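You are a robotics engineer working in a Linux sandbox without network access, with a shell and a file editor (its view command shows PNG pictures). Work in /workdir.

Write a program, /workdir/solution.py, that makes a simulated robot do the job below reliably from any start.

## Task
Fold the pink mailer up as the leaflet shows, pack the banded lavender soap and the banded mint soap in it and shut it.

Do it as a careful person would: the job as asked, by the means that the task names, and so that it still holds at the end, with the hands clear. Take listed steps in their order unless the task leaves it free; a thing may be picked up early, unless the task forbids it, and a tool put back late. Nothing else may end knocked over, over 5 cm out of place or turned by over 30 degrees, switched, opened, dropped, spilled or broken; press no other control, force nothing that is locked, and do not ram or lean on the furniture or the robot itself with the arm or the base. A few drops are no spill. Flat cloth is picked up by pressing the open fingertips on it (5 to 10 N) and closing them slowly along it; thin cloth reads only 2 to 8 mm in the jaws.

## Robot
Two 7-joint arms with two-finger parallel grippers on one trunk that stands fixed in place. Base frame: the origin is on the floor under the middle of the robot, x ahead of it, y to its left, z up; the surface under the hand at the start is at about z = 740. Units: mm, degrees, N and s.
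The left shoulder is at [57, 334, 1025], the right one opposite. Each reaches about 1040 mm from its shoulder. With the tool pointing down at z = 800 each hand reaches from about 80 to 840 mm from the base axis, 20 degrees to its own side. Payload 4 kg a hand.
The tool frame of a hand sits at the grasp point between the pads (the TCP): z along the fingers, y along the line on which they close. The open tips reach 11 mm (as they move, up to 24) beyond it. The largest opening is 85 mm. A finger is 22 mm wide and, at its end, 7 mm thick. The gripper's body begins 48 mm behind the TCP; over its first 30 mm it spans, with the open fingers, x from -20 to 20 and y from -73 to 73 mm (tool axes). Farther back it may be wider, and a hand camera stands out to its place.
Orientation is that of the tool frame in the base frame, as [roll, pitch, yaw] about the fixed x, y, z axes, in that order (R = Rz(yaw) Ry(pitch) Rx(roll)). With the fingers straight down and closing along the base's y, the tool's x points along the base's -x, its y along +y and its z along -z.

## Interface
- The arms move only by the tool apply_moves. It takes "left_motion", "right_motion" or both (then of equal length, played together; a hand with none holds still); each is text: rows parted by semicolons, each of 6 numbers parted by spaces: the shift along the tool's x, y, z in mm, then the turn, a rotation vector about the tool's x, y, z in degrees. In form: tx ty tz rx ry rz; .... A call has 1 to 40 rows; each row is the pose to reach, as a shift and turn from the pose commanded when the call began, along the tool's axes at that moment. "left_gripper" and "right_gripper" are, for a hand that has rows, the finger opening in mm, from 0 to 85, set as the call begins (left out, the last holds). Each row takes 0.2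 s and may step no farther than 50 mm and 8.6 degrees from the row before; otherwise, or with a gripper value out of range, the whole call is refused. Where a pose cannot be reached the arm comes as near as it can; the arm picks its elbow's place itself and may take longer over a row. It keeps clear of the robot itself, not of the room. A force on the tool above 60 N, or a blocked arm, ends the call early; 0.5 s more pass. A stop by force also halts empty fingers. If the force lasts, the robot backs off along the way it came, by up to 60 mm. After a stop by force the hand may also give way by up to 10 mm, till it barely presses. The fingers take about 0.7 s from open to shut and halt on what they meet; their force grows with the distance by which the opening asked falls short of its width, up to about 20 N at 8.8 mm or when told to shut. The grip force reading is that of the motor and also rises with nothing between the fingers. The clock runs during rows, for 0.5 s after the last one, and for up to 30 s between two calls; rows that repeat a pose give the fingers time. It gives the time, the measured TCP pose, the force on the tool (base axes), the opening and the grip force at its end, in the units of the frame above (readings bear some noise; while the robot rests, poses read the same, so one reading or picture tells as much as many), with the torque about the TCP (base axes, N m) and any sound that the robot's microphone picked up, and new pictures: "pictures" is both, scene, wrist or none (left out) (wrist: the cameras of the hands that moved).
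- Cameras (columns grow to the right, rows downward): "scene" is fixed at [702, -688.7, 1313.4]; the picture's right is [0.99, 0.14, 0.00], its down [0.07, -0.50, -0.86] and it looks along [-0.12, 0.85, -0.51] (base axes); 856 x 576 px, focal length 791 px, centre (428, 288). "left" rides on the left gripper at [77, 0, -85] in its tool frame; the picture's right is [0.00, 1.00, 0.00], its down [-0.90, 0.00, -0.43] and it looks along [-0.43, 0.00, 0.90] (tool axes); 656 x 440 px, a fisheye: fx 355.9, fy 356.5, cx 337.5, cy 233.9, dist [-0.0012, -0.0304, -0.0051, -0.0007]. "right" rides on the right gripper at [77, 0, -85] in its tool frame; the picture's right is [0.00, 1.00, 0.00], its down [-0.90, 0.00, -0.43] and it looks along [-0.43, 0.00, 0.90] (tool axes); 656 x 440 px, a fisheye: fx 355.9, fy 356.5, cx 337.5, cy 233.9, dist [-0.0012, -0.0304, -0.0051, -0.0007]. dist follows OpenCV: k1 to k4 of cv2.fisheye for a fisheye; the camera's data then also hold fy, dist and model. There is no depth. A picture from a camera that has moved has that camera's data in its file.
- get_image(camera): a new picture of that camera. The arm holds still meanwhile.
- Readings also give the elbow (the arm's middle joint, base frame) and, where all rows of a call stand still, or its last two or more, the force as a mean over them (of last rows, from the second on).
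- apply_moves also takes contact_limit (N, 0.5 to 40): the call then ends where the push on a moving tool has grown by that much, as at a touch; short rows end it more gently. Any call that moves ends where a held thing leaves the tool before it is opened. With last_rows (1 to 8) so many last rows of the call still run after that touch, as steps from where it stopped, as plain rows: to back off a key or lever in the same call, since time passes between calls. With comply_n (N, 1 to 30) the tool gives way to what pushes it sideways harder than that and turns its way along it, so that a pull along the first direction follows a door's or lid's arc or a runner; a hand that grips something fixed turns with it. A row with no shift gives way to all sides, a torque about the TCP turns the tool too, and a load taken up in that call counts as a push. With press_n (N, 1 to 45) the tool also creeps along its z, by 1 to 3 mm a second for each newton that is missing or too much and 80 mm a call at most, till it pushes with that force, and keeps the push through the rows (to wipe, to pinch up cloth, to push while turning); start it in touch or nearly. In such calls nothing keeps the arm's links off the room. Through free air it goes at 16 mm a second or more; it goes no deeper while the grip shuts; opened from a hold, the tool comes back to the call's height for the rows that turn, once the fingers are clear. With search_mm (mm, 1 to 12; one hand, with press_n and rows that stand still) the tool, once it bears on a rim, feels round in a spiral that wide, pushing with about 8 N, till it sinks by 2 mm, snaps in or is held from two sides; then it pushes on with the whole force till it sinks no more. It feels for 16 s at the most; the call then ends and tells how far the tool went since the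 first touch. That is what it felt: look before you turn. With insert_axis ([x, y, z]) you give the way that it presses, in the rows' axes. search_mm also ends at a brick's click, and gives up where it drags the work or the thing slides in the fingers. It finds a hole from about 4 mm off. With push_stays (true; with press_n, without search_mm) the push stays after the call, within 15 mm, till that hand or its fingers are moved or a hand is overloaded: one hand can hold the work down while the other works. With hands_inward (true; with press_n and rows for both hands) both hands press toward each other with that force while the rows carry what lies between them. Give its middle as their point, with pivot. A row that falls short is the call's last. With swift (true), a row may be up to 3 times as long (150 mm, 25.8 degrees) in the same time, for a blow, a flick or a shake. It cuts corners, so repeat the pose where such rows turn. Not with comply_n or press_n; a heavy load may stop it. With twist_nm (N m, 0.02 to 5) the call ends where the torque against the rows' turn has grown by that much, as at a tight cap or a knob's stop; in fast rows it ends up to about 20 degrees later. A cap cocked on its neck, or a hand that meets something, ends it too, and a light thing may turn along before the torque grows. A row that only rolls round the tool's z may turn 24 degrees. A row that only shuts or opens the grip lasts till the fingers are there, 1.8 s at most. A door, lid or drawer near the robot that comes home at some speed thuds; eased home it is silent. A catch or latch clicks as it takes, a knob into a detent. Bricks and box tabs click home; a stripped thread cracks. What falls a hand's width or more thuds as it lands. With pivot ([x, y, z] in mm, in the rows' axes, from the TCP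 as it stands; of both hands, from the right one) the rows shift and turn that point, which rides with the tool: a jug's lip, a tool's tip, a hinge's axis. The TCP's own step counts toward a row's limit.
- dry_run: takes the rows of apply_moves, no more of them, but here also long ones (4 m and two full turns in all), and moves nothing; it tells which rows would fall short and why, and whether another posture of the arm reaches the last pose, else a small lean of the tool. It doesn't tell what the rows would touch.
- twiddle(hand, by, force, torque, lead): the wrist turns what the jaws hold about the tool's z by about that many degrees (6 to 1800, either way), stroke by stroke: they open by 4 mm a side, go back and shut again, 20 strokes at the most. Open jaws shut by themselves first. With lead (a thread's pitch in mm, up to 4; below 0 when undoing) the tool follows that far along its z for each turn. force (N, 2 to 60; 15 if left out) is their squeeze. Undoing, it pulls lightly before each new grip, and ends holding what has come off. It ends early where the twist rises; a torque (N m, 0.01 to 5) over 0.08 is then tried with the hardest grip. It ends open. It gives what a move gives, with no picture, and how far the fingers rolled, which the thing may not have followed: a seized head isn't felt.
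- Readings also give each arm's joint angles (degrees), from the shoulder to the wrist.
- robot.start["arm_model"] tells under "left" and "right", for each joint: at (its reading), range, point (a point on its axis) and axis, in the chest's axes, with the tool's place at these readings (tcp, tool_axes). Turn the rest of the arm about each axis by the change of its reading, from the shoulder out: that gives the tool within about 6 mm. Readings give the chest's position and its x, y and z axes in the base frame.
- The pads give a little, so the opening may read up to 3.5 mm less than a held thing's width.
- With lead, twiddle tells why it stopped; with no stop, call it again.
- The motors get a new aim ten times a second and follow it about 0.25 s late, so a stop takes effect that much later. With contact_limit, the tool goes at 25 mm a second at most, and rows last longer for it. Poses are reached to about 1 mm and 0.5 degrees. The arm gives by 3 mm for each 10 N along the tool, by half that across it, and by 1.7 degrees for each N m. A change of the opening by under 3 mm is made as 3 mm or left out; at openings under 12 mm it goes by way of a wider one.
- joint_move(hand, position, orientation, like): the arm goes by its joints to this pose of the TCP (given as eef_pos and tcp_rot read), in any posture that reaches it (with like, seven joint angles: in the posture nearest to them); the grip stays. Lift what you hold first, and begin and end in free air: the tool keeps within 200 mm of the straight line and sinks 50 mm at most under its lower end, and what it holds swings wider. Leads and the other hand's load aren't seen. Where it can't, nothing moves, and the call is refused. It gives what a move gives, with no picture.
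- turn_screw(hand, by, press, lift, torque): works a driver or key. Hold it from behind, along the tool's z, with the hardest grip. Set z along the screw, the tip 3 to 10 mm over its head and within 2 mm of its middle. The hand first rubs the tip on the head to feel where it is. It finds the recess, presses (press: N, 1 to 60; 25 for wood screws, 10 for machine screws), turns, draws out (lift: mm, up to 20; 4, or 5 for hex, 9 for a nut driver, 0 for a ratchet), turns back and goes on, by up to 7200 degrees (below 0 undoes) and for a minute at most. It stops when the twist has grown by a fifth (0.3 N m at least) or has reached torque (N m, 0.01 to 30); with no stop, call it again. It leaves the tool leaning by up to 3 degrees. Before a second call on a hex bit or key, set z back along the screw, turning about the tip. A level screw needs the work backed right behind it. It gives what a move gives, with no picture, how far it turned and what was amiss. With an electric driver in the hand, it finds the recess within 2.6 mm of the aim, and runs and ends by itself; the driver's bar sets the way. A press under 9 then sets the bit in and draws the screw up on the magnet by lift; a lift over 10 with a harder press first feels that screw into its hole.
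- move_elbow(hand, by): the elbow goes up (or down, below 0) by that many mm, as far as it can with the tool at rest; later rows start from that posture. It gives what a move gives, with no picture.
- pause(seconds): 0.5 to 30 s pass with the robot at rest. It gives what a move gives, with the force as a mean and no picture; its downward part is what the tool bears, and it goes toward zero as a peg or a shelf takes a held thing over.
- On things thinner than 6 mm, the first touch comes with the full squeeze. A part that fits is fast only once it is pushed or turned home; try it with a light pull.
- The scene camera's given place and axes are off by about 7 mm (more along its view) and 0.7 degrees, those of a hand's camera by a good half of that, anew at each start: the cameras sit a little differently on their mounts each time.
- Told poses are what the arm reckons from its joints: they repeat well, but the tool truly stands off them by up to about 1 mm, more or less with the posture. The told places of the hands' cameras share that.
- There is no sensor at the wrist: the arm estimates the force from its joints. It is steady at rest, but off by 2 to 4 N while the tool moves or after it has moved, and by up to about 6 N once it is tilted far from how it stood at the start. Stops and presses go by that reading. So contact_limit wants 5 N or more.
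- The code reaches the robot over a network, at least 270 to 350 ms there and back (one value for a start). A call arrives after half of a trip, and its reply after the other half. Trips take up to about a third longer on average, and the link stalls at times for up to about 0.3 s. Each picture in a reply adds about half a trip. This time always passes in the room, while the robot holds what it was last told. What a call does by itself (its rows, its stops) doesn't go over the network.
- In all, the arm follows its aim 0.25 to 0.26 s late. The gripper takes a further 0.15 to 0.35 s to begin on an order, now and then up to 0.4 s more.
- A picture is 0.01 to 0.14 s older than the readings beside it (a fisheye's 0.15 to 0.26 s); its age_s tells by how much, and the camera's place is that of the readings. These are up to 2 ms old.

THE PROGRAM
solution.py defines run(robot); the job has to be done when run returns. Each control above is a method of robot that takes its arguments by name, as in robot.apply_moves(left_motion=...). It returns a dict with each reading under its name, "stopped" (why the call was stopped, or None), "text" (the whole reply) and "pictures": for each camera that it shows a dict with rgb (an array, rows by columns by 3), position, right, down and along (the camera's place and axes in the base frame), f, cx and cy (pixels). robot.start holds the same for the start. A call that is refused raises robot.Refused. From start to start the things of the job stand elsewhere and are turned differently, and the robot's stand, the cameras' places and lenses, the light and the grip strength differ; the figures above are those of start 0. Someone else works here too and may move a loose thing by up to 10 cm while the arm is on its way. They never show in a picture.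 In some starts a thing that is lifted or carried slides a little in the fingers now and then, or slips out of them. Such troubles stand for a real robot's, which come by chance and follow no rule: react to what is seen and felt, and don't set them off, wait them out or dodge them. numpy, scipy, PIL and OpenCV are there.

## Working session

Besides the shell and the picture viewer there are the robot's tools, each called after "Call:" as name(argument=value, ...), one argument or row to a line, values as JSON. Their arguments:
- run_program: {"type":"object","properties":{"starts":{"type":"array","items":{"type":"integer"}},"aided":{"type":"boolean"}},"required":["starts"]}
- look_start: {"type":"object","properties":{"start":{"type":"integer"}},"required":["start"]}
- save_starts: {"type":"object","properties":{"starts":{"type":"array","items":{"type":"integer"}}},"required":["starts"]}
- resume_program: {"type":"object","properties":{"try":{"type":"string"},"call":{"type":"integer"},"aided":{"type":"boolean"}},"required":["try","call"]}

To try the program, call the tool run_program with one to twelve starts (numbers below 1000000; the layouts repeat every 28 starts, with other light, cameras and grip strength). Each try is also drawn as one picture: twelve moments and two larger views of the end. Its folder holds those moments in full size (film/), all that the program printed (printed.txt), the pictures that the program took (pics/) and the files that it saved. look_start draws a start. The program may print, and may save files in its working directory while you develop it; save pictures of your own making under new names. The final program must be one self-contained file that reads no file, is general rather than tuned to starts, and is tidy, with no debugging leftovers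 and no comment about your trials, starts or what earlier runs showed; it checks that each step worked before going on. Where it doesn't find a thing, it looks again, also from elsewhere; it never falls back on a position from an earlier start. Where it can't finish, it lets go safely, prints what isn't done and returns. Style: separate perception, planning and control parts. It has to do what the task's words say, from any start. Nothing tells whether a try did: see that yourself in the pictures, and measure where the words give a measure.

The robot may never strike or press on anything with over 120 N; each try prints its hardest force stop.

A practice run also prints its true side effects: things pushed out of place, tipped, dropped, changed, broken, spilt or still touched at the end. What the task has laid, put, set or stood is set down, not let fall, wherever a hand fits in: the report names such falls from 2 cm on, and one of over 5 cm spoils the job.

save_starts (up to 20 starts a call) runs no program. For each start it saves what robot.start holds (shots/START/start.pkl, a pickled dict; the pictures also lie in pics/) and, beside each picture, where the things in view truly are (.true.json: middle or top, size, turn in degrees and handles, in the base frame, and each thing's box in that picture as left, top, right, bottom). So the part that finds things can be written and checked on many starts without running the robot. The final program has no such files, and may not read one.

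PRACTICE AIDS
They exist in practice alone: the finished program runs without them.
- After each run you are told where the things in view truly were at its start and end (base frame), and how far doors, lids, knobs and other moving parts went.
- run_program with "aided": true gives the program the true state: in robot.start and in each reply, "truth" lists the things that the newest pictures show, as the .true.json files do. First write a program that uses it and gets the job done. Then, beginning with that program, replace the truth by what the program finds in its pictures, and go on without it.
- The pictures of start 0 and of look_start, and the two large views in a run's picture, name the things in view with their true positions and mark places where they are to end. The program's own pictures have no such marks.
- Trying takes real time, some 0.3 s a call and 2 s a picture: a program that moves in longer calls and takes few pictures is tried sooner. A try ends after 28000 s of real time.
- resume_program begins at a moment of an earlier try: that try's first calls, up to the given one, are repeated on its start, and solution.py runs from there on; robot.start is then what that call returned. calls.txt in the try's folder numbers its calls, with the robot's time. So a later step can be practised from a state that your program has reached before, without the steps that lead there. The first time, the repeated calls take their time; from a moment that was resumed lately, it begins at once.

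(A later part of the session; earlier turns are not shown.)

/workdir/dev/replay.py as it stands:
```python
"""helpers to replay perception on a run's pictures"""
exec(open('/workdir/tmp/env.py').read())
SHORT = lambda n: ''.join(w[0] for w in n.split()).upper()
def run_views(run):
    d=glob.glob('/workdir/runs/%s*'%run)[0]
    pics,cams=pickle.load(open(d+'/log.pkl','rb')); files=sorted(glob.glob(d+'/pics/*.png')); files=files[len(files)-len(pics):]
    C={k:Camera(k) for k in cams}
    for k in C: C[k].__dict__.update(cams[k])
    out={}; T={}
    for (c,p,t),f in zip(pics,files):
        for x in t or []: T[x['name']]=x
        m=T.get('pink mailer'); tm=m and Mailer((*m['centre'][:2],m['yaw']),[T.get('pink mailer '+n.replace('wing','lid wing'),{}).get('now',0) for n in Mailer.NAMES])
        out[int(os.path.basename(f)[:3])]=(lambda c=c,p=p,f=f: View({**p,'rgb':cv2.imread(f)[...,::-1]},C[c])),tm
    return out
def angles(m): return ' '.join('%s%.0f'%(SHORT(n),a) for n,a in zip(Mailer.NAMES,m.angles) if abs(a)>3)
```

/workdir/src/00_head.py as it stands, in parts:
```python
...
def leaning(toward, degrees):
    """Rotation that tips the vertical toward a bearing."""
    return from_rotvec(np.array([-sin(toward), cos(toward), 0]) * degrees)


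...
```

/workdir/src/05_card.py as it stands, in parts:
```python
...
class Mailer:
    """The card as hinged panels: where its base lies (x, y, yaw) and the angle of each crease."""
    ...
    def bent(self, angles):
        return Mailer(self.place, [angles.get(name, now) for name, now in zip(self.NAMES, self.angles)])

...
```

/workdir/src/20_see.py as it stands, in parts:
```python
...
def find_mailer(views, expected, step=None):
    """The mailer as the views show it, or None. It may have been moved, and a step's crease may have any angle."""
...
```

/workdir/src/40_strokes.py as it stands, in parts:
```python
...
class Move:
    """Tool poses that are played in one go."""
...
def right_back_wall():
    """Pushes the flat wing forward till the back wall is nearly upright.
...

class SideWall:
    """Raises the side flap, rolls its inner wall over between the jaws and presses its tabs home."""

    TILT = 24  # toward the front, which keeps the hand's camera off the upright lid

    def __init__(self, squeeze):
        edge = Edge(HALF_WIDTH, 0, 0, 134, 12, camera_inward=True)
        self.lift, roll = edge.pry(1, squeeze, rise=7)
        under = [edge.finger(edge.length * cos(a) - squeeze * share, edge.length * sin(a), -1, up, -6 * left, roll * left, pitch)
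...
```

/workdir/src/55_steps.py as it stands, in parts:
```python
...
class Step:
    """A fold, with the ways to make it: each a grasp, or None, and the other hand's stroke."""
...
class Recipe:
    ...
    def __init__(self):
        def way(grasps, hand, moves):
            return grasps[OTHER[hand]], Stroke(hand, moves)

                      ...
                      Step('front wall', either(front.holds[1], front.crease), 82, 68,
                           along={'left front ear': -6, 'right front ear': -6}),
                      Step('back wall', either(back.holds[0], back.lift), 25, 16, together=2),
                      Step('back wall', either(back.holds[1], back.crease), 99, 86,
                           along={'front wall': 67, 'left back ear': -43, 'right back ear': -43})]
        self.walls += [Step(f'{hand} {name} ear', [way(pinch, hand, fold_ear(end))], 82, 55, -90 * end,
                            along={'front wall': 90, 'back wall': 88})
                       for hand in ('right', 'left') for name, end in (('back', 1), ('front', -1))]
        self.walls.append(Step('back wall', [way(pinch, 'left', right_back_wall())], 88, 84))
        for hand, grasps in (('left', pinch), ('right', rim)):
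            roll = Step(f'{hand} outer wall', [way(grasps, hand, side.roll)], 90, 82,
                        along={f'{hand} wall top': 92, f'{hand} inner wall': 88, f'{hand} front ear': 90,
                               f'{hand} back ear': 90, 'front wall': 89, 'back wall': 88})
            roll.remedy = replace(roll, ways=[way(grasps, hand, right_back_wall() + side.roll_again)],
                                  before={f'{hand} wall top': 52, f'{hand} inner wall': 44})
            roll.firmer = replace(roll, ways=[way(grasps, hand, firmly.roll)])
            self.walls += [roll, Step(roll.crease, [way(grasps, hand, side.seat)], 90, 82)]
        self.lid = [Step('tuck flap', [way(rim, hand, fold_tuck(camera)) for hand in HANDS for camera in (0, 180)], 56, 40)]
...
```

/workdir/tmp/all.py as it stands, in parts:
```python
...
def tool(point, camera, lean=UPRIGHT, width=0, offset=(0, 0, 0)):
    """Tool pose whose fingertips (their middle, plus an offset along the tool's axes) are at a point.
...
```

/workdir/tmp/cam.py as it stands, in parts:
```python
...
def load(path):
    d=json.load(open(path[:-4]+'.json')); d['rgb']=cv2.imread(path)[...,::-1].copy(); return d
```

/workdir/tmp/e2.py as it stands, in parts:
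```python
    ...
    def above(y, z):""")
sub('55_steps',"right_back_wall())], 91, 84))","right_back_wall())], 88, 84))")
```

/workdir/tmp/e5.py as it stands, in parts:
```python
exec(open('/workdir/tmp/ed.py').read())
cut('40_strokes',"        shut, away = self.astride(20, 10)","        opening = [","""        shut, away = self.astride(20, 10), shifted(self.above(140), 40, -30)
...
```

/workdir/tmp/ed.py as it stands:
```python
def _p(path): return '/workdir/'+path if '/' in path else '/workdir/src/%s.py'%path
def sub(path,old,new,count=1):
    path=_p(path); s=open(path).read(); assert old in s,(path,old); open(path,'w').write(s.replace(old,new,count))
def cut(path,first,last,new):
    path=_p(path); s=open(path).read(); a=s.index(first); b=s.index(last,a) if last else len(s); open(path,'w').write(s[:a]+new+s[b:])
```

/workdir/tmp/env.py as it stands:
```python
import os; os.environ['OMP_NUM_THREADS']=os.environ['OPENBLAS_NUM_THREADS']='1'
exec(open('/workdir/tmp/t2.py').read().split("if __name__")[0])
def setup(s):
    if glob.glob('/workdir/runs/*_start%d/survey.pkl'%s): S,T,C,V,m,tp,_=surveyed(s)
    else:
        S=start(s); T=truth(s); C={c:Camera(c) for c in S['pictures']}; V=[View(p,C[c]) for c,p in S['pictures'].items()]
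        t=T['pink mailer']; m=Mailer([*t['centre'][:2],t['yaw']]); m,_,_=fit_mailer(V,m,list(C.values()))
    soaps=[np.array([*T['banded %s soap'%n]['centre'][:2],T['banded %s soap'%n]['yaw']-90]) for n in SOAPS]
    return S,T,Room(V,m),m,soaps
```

View /workdir/tmp/a.png

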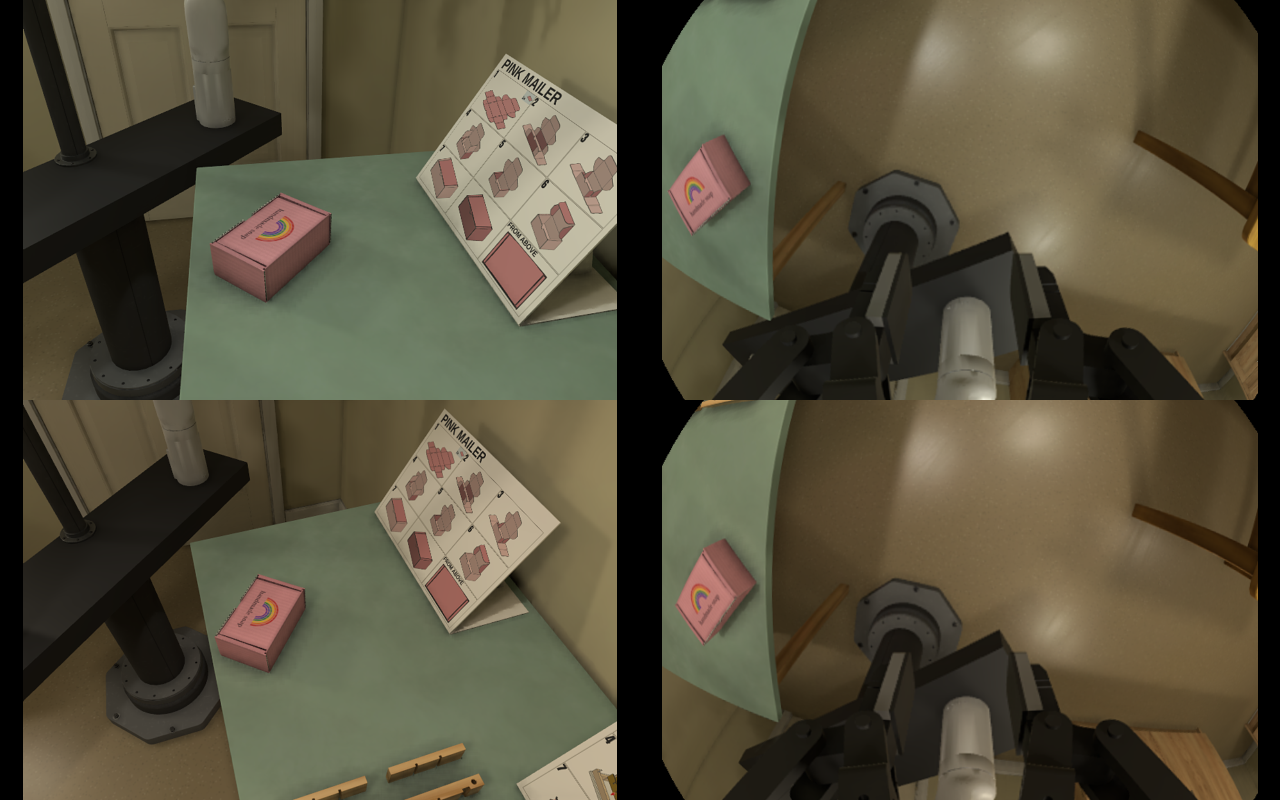

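```bash
cd /workdir && cat > dev/hist.py <<'EOF'
exec(open('/workdir/dev/replay.py').read())
import sys
for run in sys.argv[1:]:
    d=glob.glob('/workdir/runs/%s*'%run)[0]; print(run)
    for f in sorted(glob.glob(d+'/state_*.pkl'))[3:]:
        s=pickle.load(open(f,'rb')); m=Mailer(s['place'],s['angles']); print('  ',s['n'],m.place.round(),angles(m),{k:v.round() for k,v in s['packed'].items()})
EOF
python dev/hist.py 081_start351 081_start360 | cut -c1-200; python dev/hist.py 078_start345 078_start362 | grep -v LOW; ls runs/081_start351/pics | grep png | sed -n '40,62p' | tr '\n' ' '; grep -h "BW=\(8\|9[0-6]\)" runs/0[5-7]*/printed.txt | cut -c1-160
```

```text
081_start351
   55 [573.   8. -48.] FW81 LFE-6 RFE-6 {}
   89 [484.   2. -88.] FW81 BW24 LFE-6 RFE-6 {}
   109 [483.   1. -88.] FW64 BW99 LFE-6 LBE-41 RFE-6 RBE-43 {}
   131 [484.   1. -88.] FW88 BW87 LFE-6 LBE-38 RFE-6 RBE82 {}
   141 [483.   2. -88.] FW89 BW87 LFE-6 LBE-41 RFE82 RBE83 {}
   165 [484.   2. -89.] FW89 BW87 LFE-6 LBE82 RFE83 RBE82 {}
   175 [483.  -0. -89.] FW89 BW87 LFE82 LBE83 RFE83 RBE83 {}
   185 [484.   2. -89.] FW89 BW93 LFE82 LBE83 RFE83 RBE83 {}
   262 [522.   1. -90.] FW90 BW86 LOW87 LWT93 LIW88 LFE90 LBE90 RFE85 RBE83 {}
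   271 [522.   0. -90.] FW90 BW89 LOW87 LWT94 LIW88 LFE90 LBE91 RFE86 RBE82 {}
   304 [524.  -1. -91.] FW88 BW89 LOW89 LWT95 LIW88 LFE91 LBE91 ROW87 RWT93 RIW88 RFE90 RBE90 {}
   313 [524.  -1. -91.] FW88 BW89 LOW89 LWT96 LIW88 LFE91 LBE91 ROW87 RWT93 RIW88 RFE90 RBE90 {}
   336 [521.   2. -90.] FW89 BW90 LOW88 LWT96 LIW88 LFE91 LBE92 ROW88 RWT94 RIW88 RFE90 RBE90 {'lavender': array([42., 27.])}
   372 [521.   2. -90.] FW89 BW90 LOW88 LWT97 LIW88 LFE91 LBE92 ROW88 RWT94 RIW88 RFE91 RBE90 {'lavender': array([42., 27.]), 'mint': array([-32.,  30.])}
   395 [523.   3. -90.] FW89 BW91 TF53 LOW88 LWT99 LIW89 LFE91 LBE92 ROW90 RWT96 RIW88 RFE92 RBE90 {'lavender': array([42., 27.]), 'mint': array([-32.,  30.])}
   419 [523.   2. -90.] FW89 BW89 TF54 LOW90 LWT100 LIW89 LFE92 LBE93 ROW87 RWT97 RIW88 RFE92 RBE90 RW102 {'lavender': array([42., 27.]), 'mint': array([-32.,  30.])}
   444 [523.   2. -90.] FW89 BW89 TF54 LOW88 LWT101 LIW88 LFE92 LBE93 LW99 ROW90 RWT97 RIW88 RFE93 RBE90 RW102 {'lavender': array([42., 27.]), 'mint': array([-32.,  30.])}
   464 [529.   3. -89.] FW89 BW90 L89 TF89 LOW89 LWT102 LIW86 LFE92 LBE94 LW90 ROW87 RWT99 RIW88 RFE94 RBE90 RW90 {'lavender': array([42., 27.]), 'mint': array([-32.,  30.])}
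081_start360
   116 [ 512. -111.  -42.] FW80 LFE-6 RFE-6 {}
   136 [ 512. -112.  -45.] FW79 BW22 LFE-6 RFE-6 {}
   158 [ 511. -112.  -45.] FW62 BW99 LFE-6 LBE-43 RFE-6 RBE-41 {}
   200 [542. -62. -79.] FW89 BW87 LFE-6 LBE-40 RFE-6 RBE86 {}
   210 [541. -60. -79.] FW89 BW87 LFE-6 LBE-39 RFE82 RBE86 {}
   233 [541. -59. -79.] FW90 BW88 LFE-6 LBE84 RFE83 RBE86 {}
   243 [542. -61. -79.] FW89 BW88 LFE82 LBE84 RFE83 RBE86 {}
   253 [541. -60. -79.] FW90 BW93 LFE82 LBE84 RFE83 RBE85 {}
   329 [541. -59. -89.] FW90 BW89 LOW87 LWT93 LIW88 LFE90 LBE90 RFE84 RBE86 {}
   348 [540. -59. -88.] FW90 BW89 LOW88 LWT94 LIW88 LFE90 LBE91 RFE85 RBE85 {}
   380 [543. -58. -87.] FW88 BW89 LOW89 LWT95 LIW88 LFE89 LBE92 ROW87 RWT93 RIW88 RFE90 RBE90 {}
   401 [543. -57. -87.] FW88 BW89 LOW89 LWT96 LIW88 LFE90 LBE93 ROW88 RWT96 RIW90 RFE90 RBE90 {}
   424 [541. -55. -87.] FW90 BW90 LOW88 LWT96 LIW88 LFE91 LBE94 ROW89 RWT97 RIW90 RFE90 RBE90 {'lavender': array([40., 28.])}
   462 [542. -53. -86.] FW89 BW90 LOW88 LWT97 LIW88 LFE91 LBE94 ROW88 RWT97 RIW89 RFE90 RBE90 {'lavender': array([37., 28.]), 'mint': array([-28., -20.])}
   485 [541. -52. -85.] FW90 BW90 TF57 LOW87 LWT100 LIW89 LFE91 LBE95 ROW90 RWT98 RIW89 RFE90 RBE90 {'lavender': array([37., 28.]), 'mint': array([-28., -20.])}
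   511 [541. -52. -86.] FW90 BW89 TF56 LOW90 LWT103 LIW92 LFE92 LBE96 ROW87 RWT99 RIW88 RFE90 RBE90 RW98 {'lavender': array([37., 28.]), 'mint': array([-28., -20.])}
   535 [541. -52. -85.] FW91 BW88 TF57 LOW87 LWT101 LIW88 LFE92 LBE97 LW99 ROW90 RWT99 RIW87 RFE91 RBE90 RW102 {'lavender': array([37., 28.]), 'mint': array([-28., -20.])}
   555 [545. -50. -85.] FW90 BW90 L88 TF86 LOW87 LWT103 LIW87 LFE92 LBE98 LW90 ROW89 RWT100 RIW87 RFE92 RBE90 RW90 {'lavender': array([37., 28.]), 'mint': array([-28., -20.])}
078_start345
   79 [387.  -5. -77.] FW81 LFE-6 RFE-6 {}
   147 [389.  -8. -80.] FW81 BW26 LFE-6 RFE-6 {}
   165 [387.  -8. -81.] FW64 BW99 LFE-6 LBE-42 RFE-6 RBE-43 {}
   207 [485.  -1. -90.] FW90 BW83 LFE-6 LBE-42 RFE-6 RBE83 {}
   217 [484.  -1. -91.] FW89 BW87 LFE-6 LBE-40 RFE83 RBE83 {}
   241 [487.  -1. -91.] FW91 BW84 LFE-6 LBE81 RFE83 RBE83 {}
   251 [485.  -3. -91.] FW89 BW87 LFE81 LBE81 RFE83 RBE83 {}
   261 [486.  -1. -91.] FW92 BW91 LFE81 LBE80 RFE83 RBE83 {}
078_start362
   88 [ 419. -292.  -69.] FW81 LFE-6 RFE-6 {}
   129 [ 382. -360.  -89.] FW88 BW27 LFE-6 RFE-6 {}
   149 [ 383. -360.  -89.] FW63 BW99 LFE-6 LBE-43 RFE-6 RBE-43 {}
   173 [ 385. -360.  -89.] FW88 BW83 LFE-6 LBE-44 RFE-6 RBE83 {}
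   182 [ 384. -360.  -89.] FW89 BW84 LFE-6 LBE-41 RFE82 RBE83 {}
   207 [ 386. -362.  -89.] FW90 BW84 LFE-6 LBE83 RFE82 RBE78 {}
   228 [ 388. -365.  -90.] FW89 BW85 LFE82 LBE84 RFE82 RBE78 {}
   237 [ 388. -363.  -90.] FW90 BW91 LFE82 LBE85 RFE82 RBE76 {}
196_scene.png 206_left.png 207_scene.png 217_left.png 218_scene.png 238_left.png 239_scene.png 243_left.png 244_scene.png 255_right.png 256_scene.png 260_right.png 261_scene.png 275_left.png 276_scene.png 298_left.png 299_scene.png 307_left.png 308_scene.png 320_right.png 321_scene.png 341_right.png 342_scene.png [127 387s] back wall: G129l L137r e(0.9 0.8 0.3) S137r L146r BW=90 e(0.3 -0.4 0.1) LBE-28/-20 RBE-28/-20
[228 724s] back wall: S228l L237l BW=84 e(0.7 -0.7 -0.2)
[239 756s] back wall: L242l BW=83 e(0.8 -1.3 -0.3) FW90/80 G242r L250l e(0.6 -0.8 -0.3) S250l L260l BW=88 e(0.9 -0.9 -0.2)
[209 622s] back wall: S209l L219l BW=90 e(1.0 0.2 -0.0)
[178 506s] back wall: S178l L189l BW=92 e(-0.1 -0.1 -0.5)
[216 629s] back wall: S216l L225l BW=90 e(2.9 1.2 -0.6)
[288 809s] back wall: S288l L298l BW=92 e(-1.9 0.1 -0.2)
[251 704s] back wall: S251l L261l BW=91 
[228 662s] back wall: S228l L237l BW=91 
```

```bash
cd /workdir && cat > tmp/p7.py <<'EOF'
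exec(open('/workdir/dev/replay.py').read())
for run in ('045_start237','056_start282','067_start311','067_start327','071_start332','056_start289'):
    V=run_views(run); ks=sorted(V); d=glob.glob('/workdir/runs/%s*'%run)[0]
    kind={int(os.path.basename(f)[:3]):f.split('_')[-1][:-4] for f in glob.glob(d+'/pics/*.png')}
    pairs=[(a,b) for a,b in zip(ks,ks[1:]) if kind[a]!='scene' and kind[b]=='scene' and V[b][1] is not None]
    out=[]
    for P in pairs:
        t=V[P[1]][1]
        if t['left back ear']>60 and len(out)<6:
            e=t.bent({'back wall':88,'lid':0,'tuck flap':0,'left wing':0,'right wing':0})
            m=find_mailer([V[k][0]() for k in P],e)
            out.append('%.0f/%.1f(L%.0f LW%.0f LFE%.0f LOW%.0f)'%(m['back wall'] if m else -1,t['back wall'],t['lid'],t['left wing'],t['left front ear'],t['left outer wall']))
    print(run,*out)
EOF
python tmp/p7.py; for v in 056 067 071 078; do grep -A3 "def right_back_wall" -h keep/src_$v/40_strokes.py >/dev/null; grep -h "Move(\[at(170, 135)\]" keep/src_$v/40_strokes.py; done
```

```text
045_start237 76/76.0(L0 LW0 LFE-5 LOW0) 78/78.1(L0 LW0 LFE82 LOW0) 79/78.3(L0 LW0 LFE82 LOW0) 78/77.9(L0 LW0 LFE82 LOW0) 78/77.9(L0 LW0 LFE82 LOW1) 77/77.5(L0 LW0 LFE82 LOW0)
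056_start282 87/87.7(L0 LW0 LFE-9 LOW0) 87/87.8(L0 LW0 LFE82 LOW0) 90/90.1(L1 LW0 LFE82 LOW0) 88/88.4(L-1 LW0 LFE90 LOW90) 88/88.4(L-1 LW0 LFE90 LOW90) 88/88.5(L-1 LW0 LFE90 LOW90)
067_start311 81/81.7(L0 LW0 LFE-8 LOW0) 82/81.8(L0 LW0 LFE83 LOW0) 92/92.5(L1 LW0 LFE83 LOW0) 91/91.6(L1 LW0 LFE83 LOW0) 88/89.0(L0 LW0 LFE90 LOW90) 88/89.0(L0 LW0 LFE90 LOW90)
067_start327 84/85.0(L0 LW0 LFE-10 LOW0) 87/87.2(L0 LW0 LFE82 LOW0) 90/90.6(L1 LW0 LFE82 LOW0) -1/91.0(L1 LW0 LFE82 LOW0) -1/90.5(L1 LW0 LFE86 LOW50) 89/89.8(L0 LW0 LFE82 LOW50)
071_start332 87/86.8(L0 LW0 LFE-6 LOW0) 87/86.9(L0 LW0 LFE82 LOW0) 93/92.5(L1 LW0 LFE82 LOW0) 80/80.0(L-1 LW0 LFE86 LOW50) 79/80.0(L-1 LW0 LFE82 LOW50) 80/80.5(L-1 LW6 LFE86 LOW49)
056_start289
    return [Move([at(170, 135)], 0), Move([at(100, 135), at(100, 79), at(100, 62)], settle=2, step=15),
    return [Move([at(170, 135)], 0), Move([at(100, 135), at(100, 79), at(100, 62)], settle=2, step=15),
    return [Move([at(170, 135)], 0), Move([at(100, 135), at(100, 79), at(100, 62)], settle=2, step=15),
    return [Move([at(170, 135)], 0), Move([at(100, 135), at(100, 84), at(100, 68)], settle=2, step=15),
```

```bash
cd /workdir && python - <<'EOF'
import cv2,glob,numpy as np,re
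out=[]
for s in (351,360):
    fs=[f for f in sorted(glob.glob('runs/081_start%d/pics/*.png'%s)) if 'scene' not in f]
    out.append(np.hstack([cv2.resize(cv2.imread(f)[30:300,170:500],None,fx=1.3,fy=1.3) for f in (fs[-9],fs[-3],fs[-1])]))
cv2.imwrite('tmp/a.png',np.vstack(out))
exec(open('tmp/ed.py').read())
cut('40_strokes','def right_back_wall','class SideWall','''def right_back_wall(y=66):
    """Pushes the flat wing forward, with the fingertips alone, till the back wall is nearly upright.

    Leaning out, the wall props the side wall open with its ear; leaning in, it puts the wing in the side flap's way.
    """
    def at(x, y):
        return tool((x, y, 118), 0, leaning(0, 50))

    return [Move([at(170, 135)], 0), Move([at(116, 135), at(116, 84), at(116, y)], settle=2, step=15),
            Move([at(116, 100), at(190, 100)])]


''')
sub('55_steps',"""        self.walls.append(Step('back wall', [way(pinch, 'left', right_back_wall())], 88, 84))
""","""        upright = Step('back wall', [way(pinch, 'left', right_back_wall())], 88, 84)
        self.walls.append(replace(upright, firmer=replace(upright, ways=[way(pinch, 'left', right_back_wall(60))])))
""")
EOF
```

```text
(no output)
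```

View /workdir/tmp/a.png

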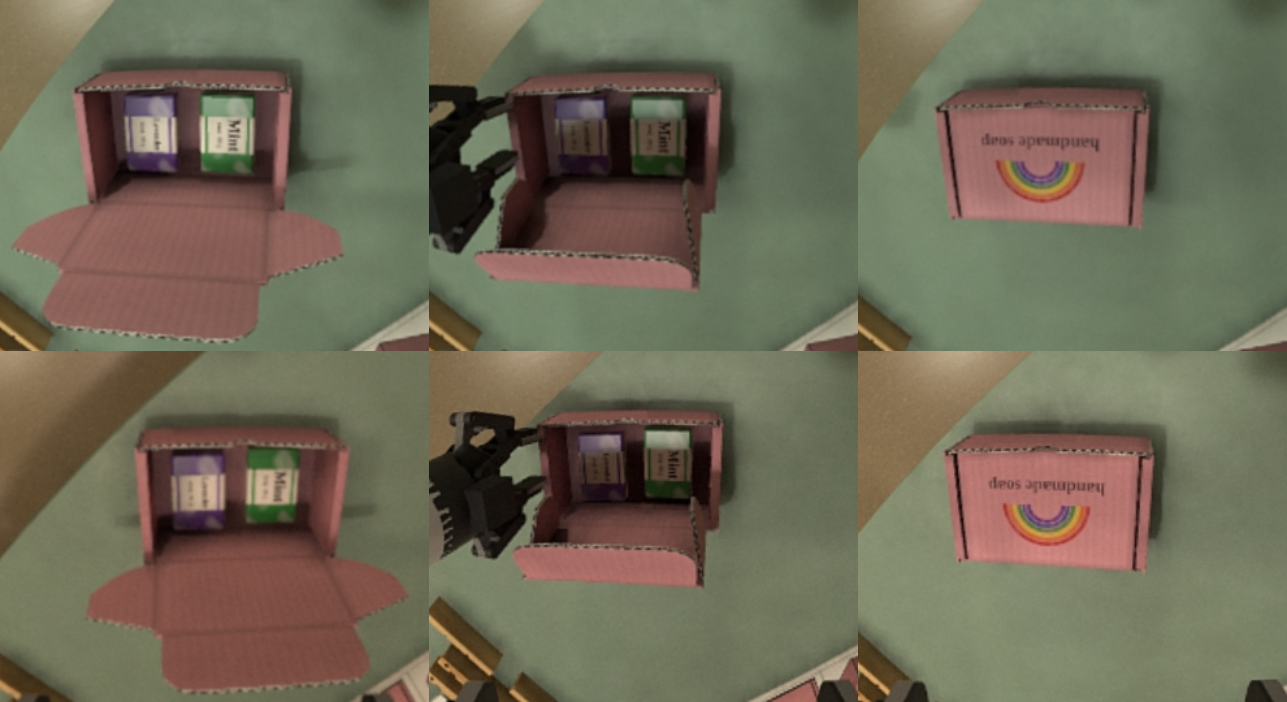

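```bash
cd /workdir && ./mk && timeout 300 python dev/dry.py 19 && cp -r src keep/src_082
```

```text
== 19 [ 456. -588.  -44.] sim 1086 cpu 44 jm [34, 269]: pickl r t0 Pr [455 -587 -44]>[413 -404 -77] r [411 -461 -64]>[380 -360 -90] !116r:j6=6 !117r:j6=6 r [383 -364 -81]>[520 -300 -90] pickl r t8 pickm r t29 ok
```

Call:
run_program(
  starts=[355,342],
)

```text
start 355: the program ran to its end; ended at 281 s after 104 calls; force stops 0; side effects: none; picture: runs/082_start355/film.png
truly, at the start (base frame, mm): pink mailer middle [455.0, -587.0, 741.0], turned -44.0 degrees; banded lavender soap middle [605.0, -272.0, 749.0], turned 54.0 degrees; pink mailer inside top [457.0, -584.0, 743.0], turned -44.0 degrees; banded mint soap middle [695.0, -720.0, 749.0], turned 105.0 degrees; pink mailer back wall middle [515.0, -524.0, 741.0], turned to -0.0 degrees (shut 90.0, open 0.0); pink mailer right outer wall middle [542.0, -671.0, 741.0], turned to -0.0 degrees (shut 90.0, open 0.0); pink mailer front wall middle [395.0, -648.0, 741.0], turned to 0.0 degrees (shut 90.0, open 0.0); pink mailer right back ear middle [592.0, -601.0, 741.0], turned to 0.0 degrees (shut 90.0, open 0.0); pink mailer left outer wall middle [368.0, -502.0, 741.0], turned to -0.0 degrees (shut 90.0, open 0.0); pink mailer left back ear middle [436.0, -450.0, 741.0], turned to 0.0 degrees (shut 90.0, open 0.0); pink mailer right front ear middle [474.0, -723.0, 741.0], turned to -0.0 degrees (shut 90.0, open 0.0); pink mailer right wall top middle [567.0, -696.0, 741.0], turned to 0.0 degrees (shut 90.0, open 0.0); pink mailer lid middle [574.0, -463.0, 741.0], turned to -0.0 degrees (shut 90.0, open 0.0); pink mailer left front ear middle [317.0, -572.0, 741.0], turned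 to -0.0 degrees (shut 90.0, open 0.0); pink mailer right lid wing middle [647.0, -534.0, 741.0], turned to 0.0 degrees (shut 90.0, open 0.0); pink mailer left wall top middle [342.0, -477.0, 741.0], turned to 0.0 degrees (shut 90.0, open 0.0)
truly, at the end (base frame, mm): pink mailer middle [417.0, -453.0, 741.0], turned -68.0 degrees; banded lavender soap middle [744.0, -239.0, 749.0], turned 8.0 degrees; pink mailer inside top [421.0, -451.0, 743.0], turned -68.0 degrees; banded mint soap middle [695.0, -720.0, 749.0], turned 105.0 degrees
truly, parts that move: pink mailer back wall turns from 90 (shut) to 0 (open) degrees: -0 at the start, -0 to -0 on the way, 0 at the end; pink mailer right outer wall turns from 90 (shut) to 0 (open) degrees: -0 at the start, -0 to 0.1 on the way, 0 at the end; pink mailer front wall turns from 90 (shut) to 0 (open) degrees: 0 at the start, 0 to 0.1 on the way, 0.1 at the end; pink mailer right back ear turns from 90 (shut) to 0 (open) degrees: 0 at the start, 0 to 0.1 on the way, 0.1 at the end; pink mailer left outer wall turns from 90 (shut) to 0 (open) degrees: -0 at the start, -0 to 0.1 on the way, 0.1 at the end; pink mailer left back ear turns from 90 (shut) to 0 (open) degrees: 0 at the start, 0 to 0.2 on the way, 0.2 at the end; pink mailer right front ear turns from 90 (shut) to 0 (open) degrees: -0 at the start, -0 to 0.1 on the way, 0.1 at the end; pink mailer right wall top turns from 90 (shut) to 0 (open) degrees: 0 at the start, 0 to 0.2 on the way, 0.2 at the end
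[0 0s] finding the things: [ 455.1 -586.9  -44. ]  l [ 605. -273.  -33.] m [ 697. -717.   14.]
[18 46s] front wall: pick l r t0 s50 sc14 w50 G32r H[-2  2 12]>[-2  2 12]/7x0 L38l  slidePr [ 456. -587.  -44.]>[ 413. -404.  -77.] STOP[41] stopped in row 2 (right hand): the held thing left the tool; the comma L45r  G45l STOP[51] stopped in row 3 (left hand): the arm was blocked (hand on something o H[-2  4 11]>[-2  1  1]/0x3
Trouble in folding the front wall: stopped in row 3 (left hand): the arm was blocked (hand on something outside); the commanded pose is now the measured one
[53 143s] front wall: L58l FW=0  G58l STOP[64] stopped in row 3 (left hand): the arm was blocked (hand on something o H[-1  3 11]>[-1  0  1]/0x3
Trouble in folding the front wall: stopped in row 3 (left hand): the arm was blocked (hand on something outside); the commanded pose is now the measured one
[66 176s] front wall: L71l FW=0  G71l STOP[77] stopped in row 3 (left hand): the arm was blocked (hand on something o H[-3  5 11]>[-1  1  1]/0x3
Trouble in folding the front wall: stopped in row 3 (left hand): the arm was blocked (hand on something outside); the commanded pose is now the measured one
[79 208s] front wall: L84l FW=0  G84l STOP[89] stopped in row 3 (left hand): the arm was blocked (hand on something o H[-3  7 10]>[-2  3  2]/0x2
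Trouble in folding the front wall: stopped in row 3 (left hand): the arm was blocked (hand on something outside); the commanded pose is now the measured one
[91 239s] front wall: L96l FW=0  G96l STOP[102] stopped in row 3 (left hand): the arm was blocked (hand on something o H[ 0  5 11]>[0 1 3]/0x3
Trouble in folding the front wall: stopped in row 3 (left hand): the arm was blocked (hand on something outside); the commanded pose is now the measured one
[102 270s] taking the hands away:
Not done: folding the front wall, folding the back wall, folding the right back ear, folding the right front ear, folding the left back ear, folding the left front ear, folding the left outer wall, folding the right outer wall, packing the lavender soap, packing the mint soap, folding the tuck flap, folding the right wing, folding the left wing, folding the lid
calls 104 sim 280 real 275 {'apply_moves': [73, 203], 'joint_move': [10, 78]}

start 342: the program ran to its end; ended at 1263 s after 459 calls; force stops 0; side effects: none; picture: runs/082_start342/film.png
truly, at the start (base frame, mm): pink mailer middle [576.0, -24.0, 741.0], turned -58.0 degrees; banded lavender soap middle [620.0, 296.0, 749.0], turned -34.0 degrees; pink mailer inside top [579.0, -22.0, 743.0], turned -58.0 degrees; banded mint soap middle [877.0, -110.0, 749.0], turned -71.0 degrees; pink mailer left inner wall middle [473.0, 138.0, 741.0], turned to 0.0 degrees (shut 90.0, open 0.0); pink mailer right front ear middle [562.0, -162.0, 741.0], turned to -0.0 degrees (shut 90.0, open 0.0); pink mailer left wall top middle [492.0, 108.0, 741.0], turned to 0.0 degrees (shut 90.0, open 0.0); pink mailer left back ear middle [590.0, 113.0, 741.0], turned to 0.0 degrees (shut 90.0, open 0.0); pink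 mailer front wall middle [503.0, -70.0, 741.0], turned to 0.0 degrees (shut 90.0, open 0.0); pink mailer left outer wall middle [511.0, 78.0, 741.0], turned to -0.0 degrees (shut 90.0, open 0.0); pink mailer right outer wall middle [640.0, -127.0, 741.0], turned to -0.0 degrees (shut 90.0, open 0.0); pink mailer right wall top middle [659.0, -157.0, 741.0], turned to 0.0 degrees (shut 90.0, open 0.0); pink mailer left lid wing middle [667.0, 152.0, 741.0], turned to 0.0 degrees (shut 90.0, open 0.0); pink mailer right inner wall middle [678.0, -187.0, 741.0], turned to 0.0 degrees (shut 90.0, open 0.0); pink mailer left front ear middle [446.0, 22.0, 741.0], turned to -0.0 degrees (shut 90.0, open 0.0); pink mailer right back ear middle [706.0, -71.0, 741.0], turned to 0.0 degrees (shut 90.0, open 0.0)
truly, at the end (base frame, mm): pink mailer middle [531.0, -29.0, 741.0], turned -92.0 degrees
truly, parts that move: pink mailer left inner wall turns from 90 (shut) to 0 (open) degrees: 0 at the start, -0.1 to 107.9 on the way, 87.2 at the end; pink mailer right front ear turns from 90 (shut) to 0 (open) degrees: -0 at the start, -20.7 to 142.9 on the way, 89.5 at the end; pink mailer left wall top turns from 90 (shut) to 0 (open) degrees: 0 at the start, -1 to 99.2 on the way, 92.2 at the end; pink mailer left back ear turns from 90 (shut) to 0 (open) degrees: 0 at the start, -73.2 to 148.9 on the way, 90 at the end; pink mailer front wall turns from 90 (shut) to 0 (open) degrees: 0 at the start, 0 to 144.1 on the way, 89.4 at the end; pink mailer left outer wall turns from 90 (shut) to 0 (open) degrees: -0 at the start, -0 to 90.4 on the way, 89.6 at the end; pink mailer right outer wall turns from 90 (shut) to 0 (open) degrees: -0 at the start, -0 to 90.4 on the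 way, 89.6 at the end; pink mailer right wall top turns from 90 (shut) to 0 (open) degrees: 0 at the start, -0.1 to 99.1 on the way, 93.4 at the end
20.  -30. -100.] L70r  G72l H[-4  6 24]>[-3  2 34]/21x3 L81r  S81r L92r BW=24 
[92 237s] back wall: G93l H[-4  0 20]>[-3  2 33]/18x3 L102r  S102r L111r BW=99 
[111 299s] right back ear: STOP[112] stopped in row 3 (left hand): the held thing left the tool; the comman G113l L122r  S122r L133r RBE=86 
[133 364s] right front ear: S133r L143r RFE=83 
[143 401s] left back ear: G146r L155l  S155l L166l LBE=86 
[166 475s] left front ear: S166l L176l LFE=82 
[176 507s] back wall: S176l L187l BW=90 
[187 541s] left outer wall: S187l heard:click, click L205l LOW=88 
[205 584s] left outer wall: S205l L214l LOW=88 
[214 608s] right outer wall: G217l H[-3  1 15]>[-3  1 25]/15x1 L227r  S227r heard:click, click L245r ROW=88 
[245 689s] right outer wall: STOP[246] stopped in row 2 (left hand): the held thing left the tool; the comman G248l H[-3  2 16]>[-3  0 25]/15x2 L257r  S257r L266r ROW=88 
[266 732s] packing the lavender soap: STOP[267] stopped in row 2 (left hand): the held thing left the tool; the comman pick l l t8 s50 sc14 w50 STOP[281] stopped in row 4 (left hand): the held thing left the tool; the comman
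Trouble in packing the lavender soap: stopped in row 4 (left hand): the held thing left the tool; the commanded pose is now the measured one
Trouble in packing the lavender soap: the soap slipped out
[285 776s] packing the lavender soap: L289l  pick l l t8 s50 sc14 w50 STOP[306] stopped in row 18 (left hand): the force on the tool changed by as muc STOP[307] stopped in row 2 (left hand): the force on the tool changed by as much L313l 
[313 840s] packing the mint soap: pick m r t35 s78 sc14 w79 pick m r t8 s50 sc14 w50 L349r 
[349 922s] tuck flap: G349l L357r  slidel [ 522.  -29. -102.]>[520. -30. -90.] L362r  G366r H[-2  0 17]>[-2  0 21]/12x1 L375l  S375l L389l TF=53 
[389 1045s] right wing: STOP[390] stopped in row 2 (right hand): the held thing left the tool; the comma G393l H[-3  3 21]>[-3  3 21]/9x0 L402r  S402r L412r RW=103 
[412 1125s] left wing: STOP[413] stopped in row 2 (left hand): the held thing left the tool; the comman G416r H[-1 -2 14]>[-1 -2 23]/13x1 L426l  S426l L437l LW=98 
[437 1206s] lid: STOP[438] stopped in row 2 (right hand): the held thing left the tool; the comma L443l  S443l STOP[452] stopped in row 5 (left hand): the held thing left the tool; the comman L457l L=93 
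[457 1252s] taking the hands away:
The mailer is folded, packed and shut.
calls 459 sim 1263 real 1555 {'apply_moves': [327, 953], 'pause': [10, 72], 'joint_move': [33, 240]}
```

```bash
cd /workdir && head -5 runs/082_start342/printed.txt | cut -c1-600; sed -n 44,54p runs/082_start355/calls.txt; cat src/30_arm.py
```

```text
[0 0s] finding the things: [574.7 -25.  -57.9]  l [623. 294.  55.] m [ 877. -110.   21.]
[18 48s] front wall: G18r H[-5 -5 18]>[-2 -1 31]/21x2 L26l  S26l L35l FW=39 
[35 90s] front wall: G36r H[-5 -3 14]>[-3 -1 25]/16x2 L44l  S44l L53l FW=82 
[53 122s] back wall: G55l L65r  slidel [576. -25. -58.]>[ 520.  -30. -100.] L70r  G72l H[-4  6 24]>[-3  2 34]/21x3 L81r  S81r L92r BW=24 
[92 237s] back wall: G93l H[-4  0 20]>[-3  2 33]/18x3 L102r  S102r L111r BW=99 
44 123.6 s get_image
45 124.2 s get_image
46 130.0 s joint_move
47 131.8 s apply_moves
48 134.0 s apply_moves
49 135.7 s apply_moves
50 137.2 s apply_moves
51 139.1 s apply_moves
52 140.9 s apply_moves
53 142.6 s apply_moves
54 143.8 s apply_moves

# ======================================================================================== planning

# Balls that cover the hand with its camera and plug: x, y, z in the tool's frame, and radius.
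HAND_BALLS = np.array([(0, 22, -5, 28), (0, -22, -5, 28), (0, 35, -60, 32), (0, -35, -60, 32), (0, 0, -110, 42),
                       (0, 0, -160, 46), (82, 0, -100, 26), (56, 25, -154, 32), (56, -25, -154, 32),
                       (-44, 0, -106, 22), (0, 0, -210, 46)], float)
# Balls along the arm: between which two joints, how far along, and radius.
ARM_BALLS = ((5, 6, 0.5, 46), (5, 6, 0, 52), (3, 5, 0.8, 48), (3, 5, 0.6, 48), (3, 5, 0.4, 48), (3, 5, 0.2, 50),
             (3, 5, 0, 60), (1, 3, 0.8, 52), (1, 3, 0.6, 52), (1, 3, 0.4, 52))
RADII = np.r_[HAND_BALLS[:, 3], [ball[3] for ball in ARM_BALLS]]


class Arm:
    """Kinematics of one arm. Every method takes many postures at once."""

    LEVER = 300.0  # mm that count as much as one radian

    def __init__(self, start, hand):
        model = start['arm_model'][hand]
        chest = pose(start['chest position'], np.array(start['chest axes']).T)
        self.reading = np.array(model['at'])
        low, high = np.array(model['range']).T
        # The elbow is kept bent, and the wrist is never turned over: it takes a wide swing to turn it back.
        self.low = np.maximum(low, (-180, -180, -180, 15, -150, -55, -180))
        self.high = np.minimum(high, (180, 180, 180, 180, 150, 180, 180))
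        self.points = apply(chest, model['point'])
        self.axes = np.array(model['axis']) @ chest[:3, :3].T
        self.axes /= np.linalg.norm(self.axes, axis=1, keepdims=True)
        self.cross = np.cross(np.eye(3), self.axes[:, None])
        self.tool = chest @ pose(model['tcp'], from_rotvec(to_rotvec(np.array(model['tool_axes']).T)))
        straight, points, axes = self.forward(np.zeros((1, 7)))
        self.senses = np.sign(axes[0].sum(1))
        self.straight_tool = straight[0, :3, :3]
        self.shoulder = np.r_[points[0, 0, :2], points[0, 1, 2]]
        self.upper, self.fore, self.hand = np.diff(np.r_[points[0, [1, 3, 5], 2], straight[0, 2, 3]])

    def forward(self, joints):
        """Tool poses, joint points and joint axes."""
        count = len(joints)
        change = np.radians(joints - self.reading)[..., None, None]
        turns = np.eye(3) + np.sin(change) * self.cross + (1 - np.cos(change)) * (self.cross @ self.cross)
        rotation, point = np.tile(np.eye(3), (count, 1, 1)), np.tile(self.points[0], (count, 1))
        points, axes = np.empty((count, 7, 3)), np.empty((count, 7, 3))
        links = np.diff(np.vstack([self.points, self.tool[:3, 3]]), axis=0)
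        for i in range(7):
            points[:, i], axes[:, i] = point, rotation @ self.axes[i]
            rotation = rotation @ turns[:, i]
            point = point + rotation @ links[i]
        tool = np.tile(np.eye(4), (count, 1, 1))
        tool[:, :3, :3], tool[:, :3, 3] = rotation @ self.tool[:3, :3], point
        return tool, points, axes

    def solve(self, joints, goals, rounds, keep_elbow=False):
        """Least joint motion to the goals. Gives the joints and by how much they fall short."""
        for i in range(rounds + 1):
            tool, points, axes = self.forward(joints)
            turn = np.cross(tool[:, :3, :3], goals[..., :3, :3], axis=-2).sum(-1) / 2
            error = np.hstack([goals[..., :3, 3] - tool[:, :3, 3], turn * self.LEVER])
            short = np.linalg.norm(error, axis=1)
            if i == rounds or short.max() < 0.5:
                return joints, short
            jacobian = np.concatenate([np.cross(axes, tool[:, None, :3, 3] - points), axes * self.LEVER], 2)
            if keep_elbow:
                jacobian[:, 2] = 0
            normal = jacobian.transpose(0, 2, 1) @ jacobian + 100 * np.eye(6)
            change = np.degrees(jacobian @ np.linalg.solve(normal, error[..., None]))[..., 0]
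            joints = joints + change / np.maximum(1, np.abs(change).max(1, keepdims=True) / 30)

    def postures(self, goals, rolls):
        """For each goal, the postures with the given rolls of the upper arm."""
        goals, roll = np.repeat(goals, len(rolls), axis=0), np.tile(rolls, len(goals))
        wrist = goals[:, :3, 3] - self.hand * goals[:, :3, 2] - self.shoulder
        span = np.linalg.norm(wrist, axis=1)
        elbow = (span ** 2 - self.upper ** 2 - self.fore ** 2) / (2 * self.upper * self.fore)
        elbow = np.degrees(np.arccos(np.clip(elbow, -0.9, 0.98)))
        x, y, z = self.fore * sin(elbow) * cos(roll), self.fore * sin(elbow) * sin(roll), self.upper + self.fore * cos(elbow)
        lift = np.degrees(np.arccos(np.clip(wrist[:, 2] / np.hypot(x, z), -1, 1)) - np.arctan2(x, z))
        swing = bearing(wrist) - np.degrees(np.arctan2(y, x * cos(lift) + z * sin(lift)))
        forearm = rot('ZYZ', np.c_[swing, lift, roll]) @ rot('y', elbow[:, None])
        rest = forearm.transpose(0, 2, 1) @ goals[:, :3, :3] @ self.straight_tool.T
        tilt = np.degrees(np.arccos(np.clip(rest[:, 2, 2], -1, 1)))
        bend = np.where((rest[:, :1, 2] < 0) & (tilt[:, None] < 40), -1, 1)
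        joints = np.c_[swing, lift, roll, elbow, bearing(rest[:, :, 2] * bend), tilt * bend[:, 0],
                       bearing(rest[:, 2] * bend * (-1, 1, 1))]
        return wrap(self.solve(joints * self.senses, goals, 4, keep_elbow=True)[0])

    def follow(self, joints, path):
        """Joints along paths (one per posture), as the robot moves them, and the worst shortfall."""
        course, worst = [], 0
        for i in range(path.shape[1]):
            joints, short = self.solve(joints, path[:, i], 3)
            course.append(joints)
            worst = np.maximum(worst, short)
        return np.stack(course, 1), worst

    def margin(self, joints):
        """Degrees left to the nearest joint limit, or to the wrist's singular posture."""
        limits = np.minimum(joints - self.low, self.high - joints)
        singular = np.hypot(joints[..., 5], 0.4 * wrap(joints[..., 4] - 90, 180))
        return np.minimum(limits.min(-1), singular - 4)

    def balls(self, joints):
        """Middles of the balls that cover hand and arm."""
        tool, points, _ = self.forward(joints.reshape(-1, 7))
        hand = HAND_BALLS[:, :3] @ tool[:, :3, :3].transpose(0, 2, 1) + tool[:, None, :3, 3]
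        arm = np.stack([points[:, a] * (1 - t) + points[:, b] * t for a, b, t, _ in ARM_BALLS], 1)
        return np.concatenate([hand, arm], 1).reshape(*joints.shape[:-1], -1, 3)
```

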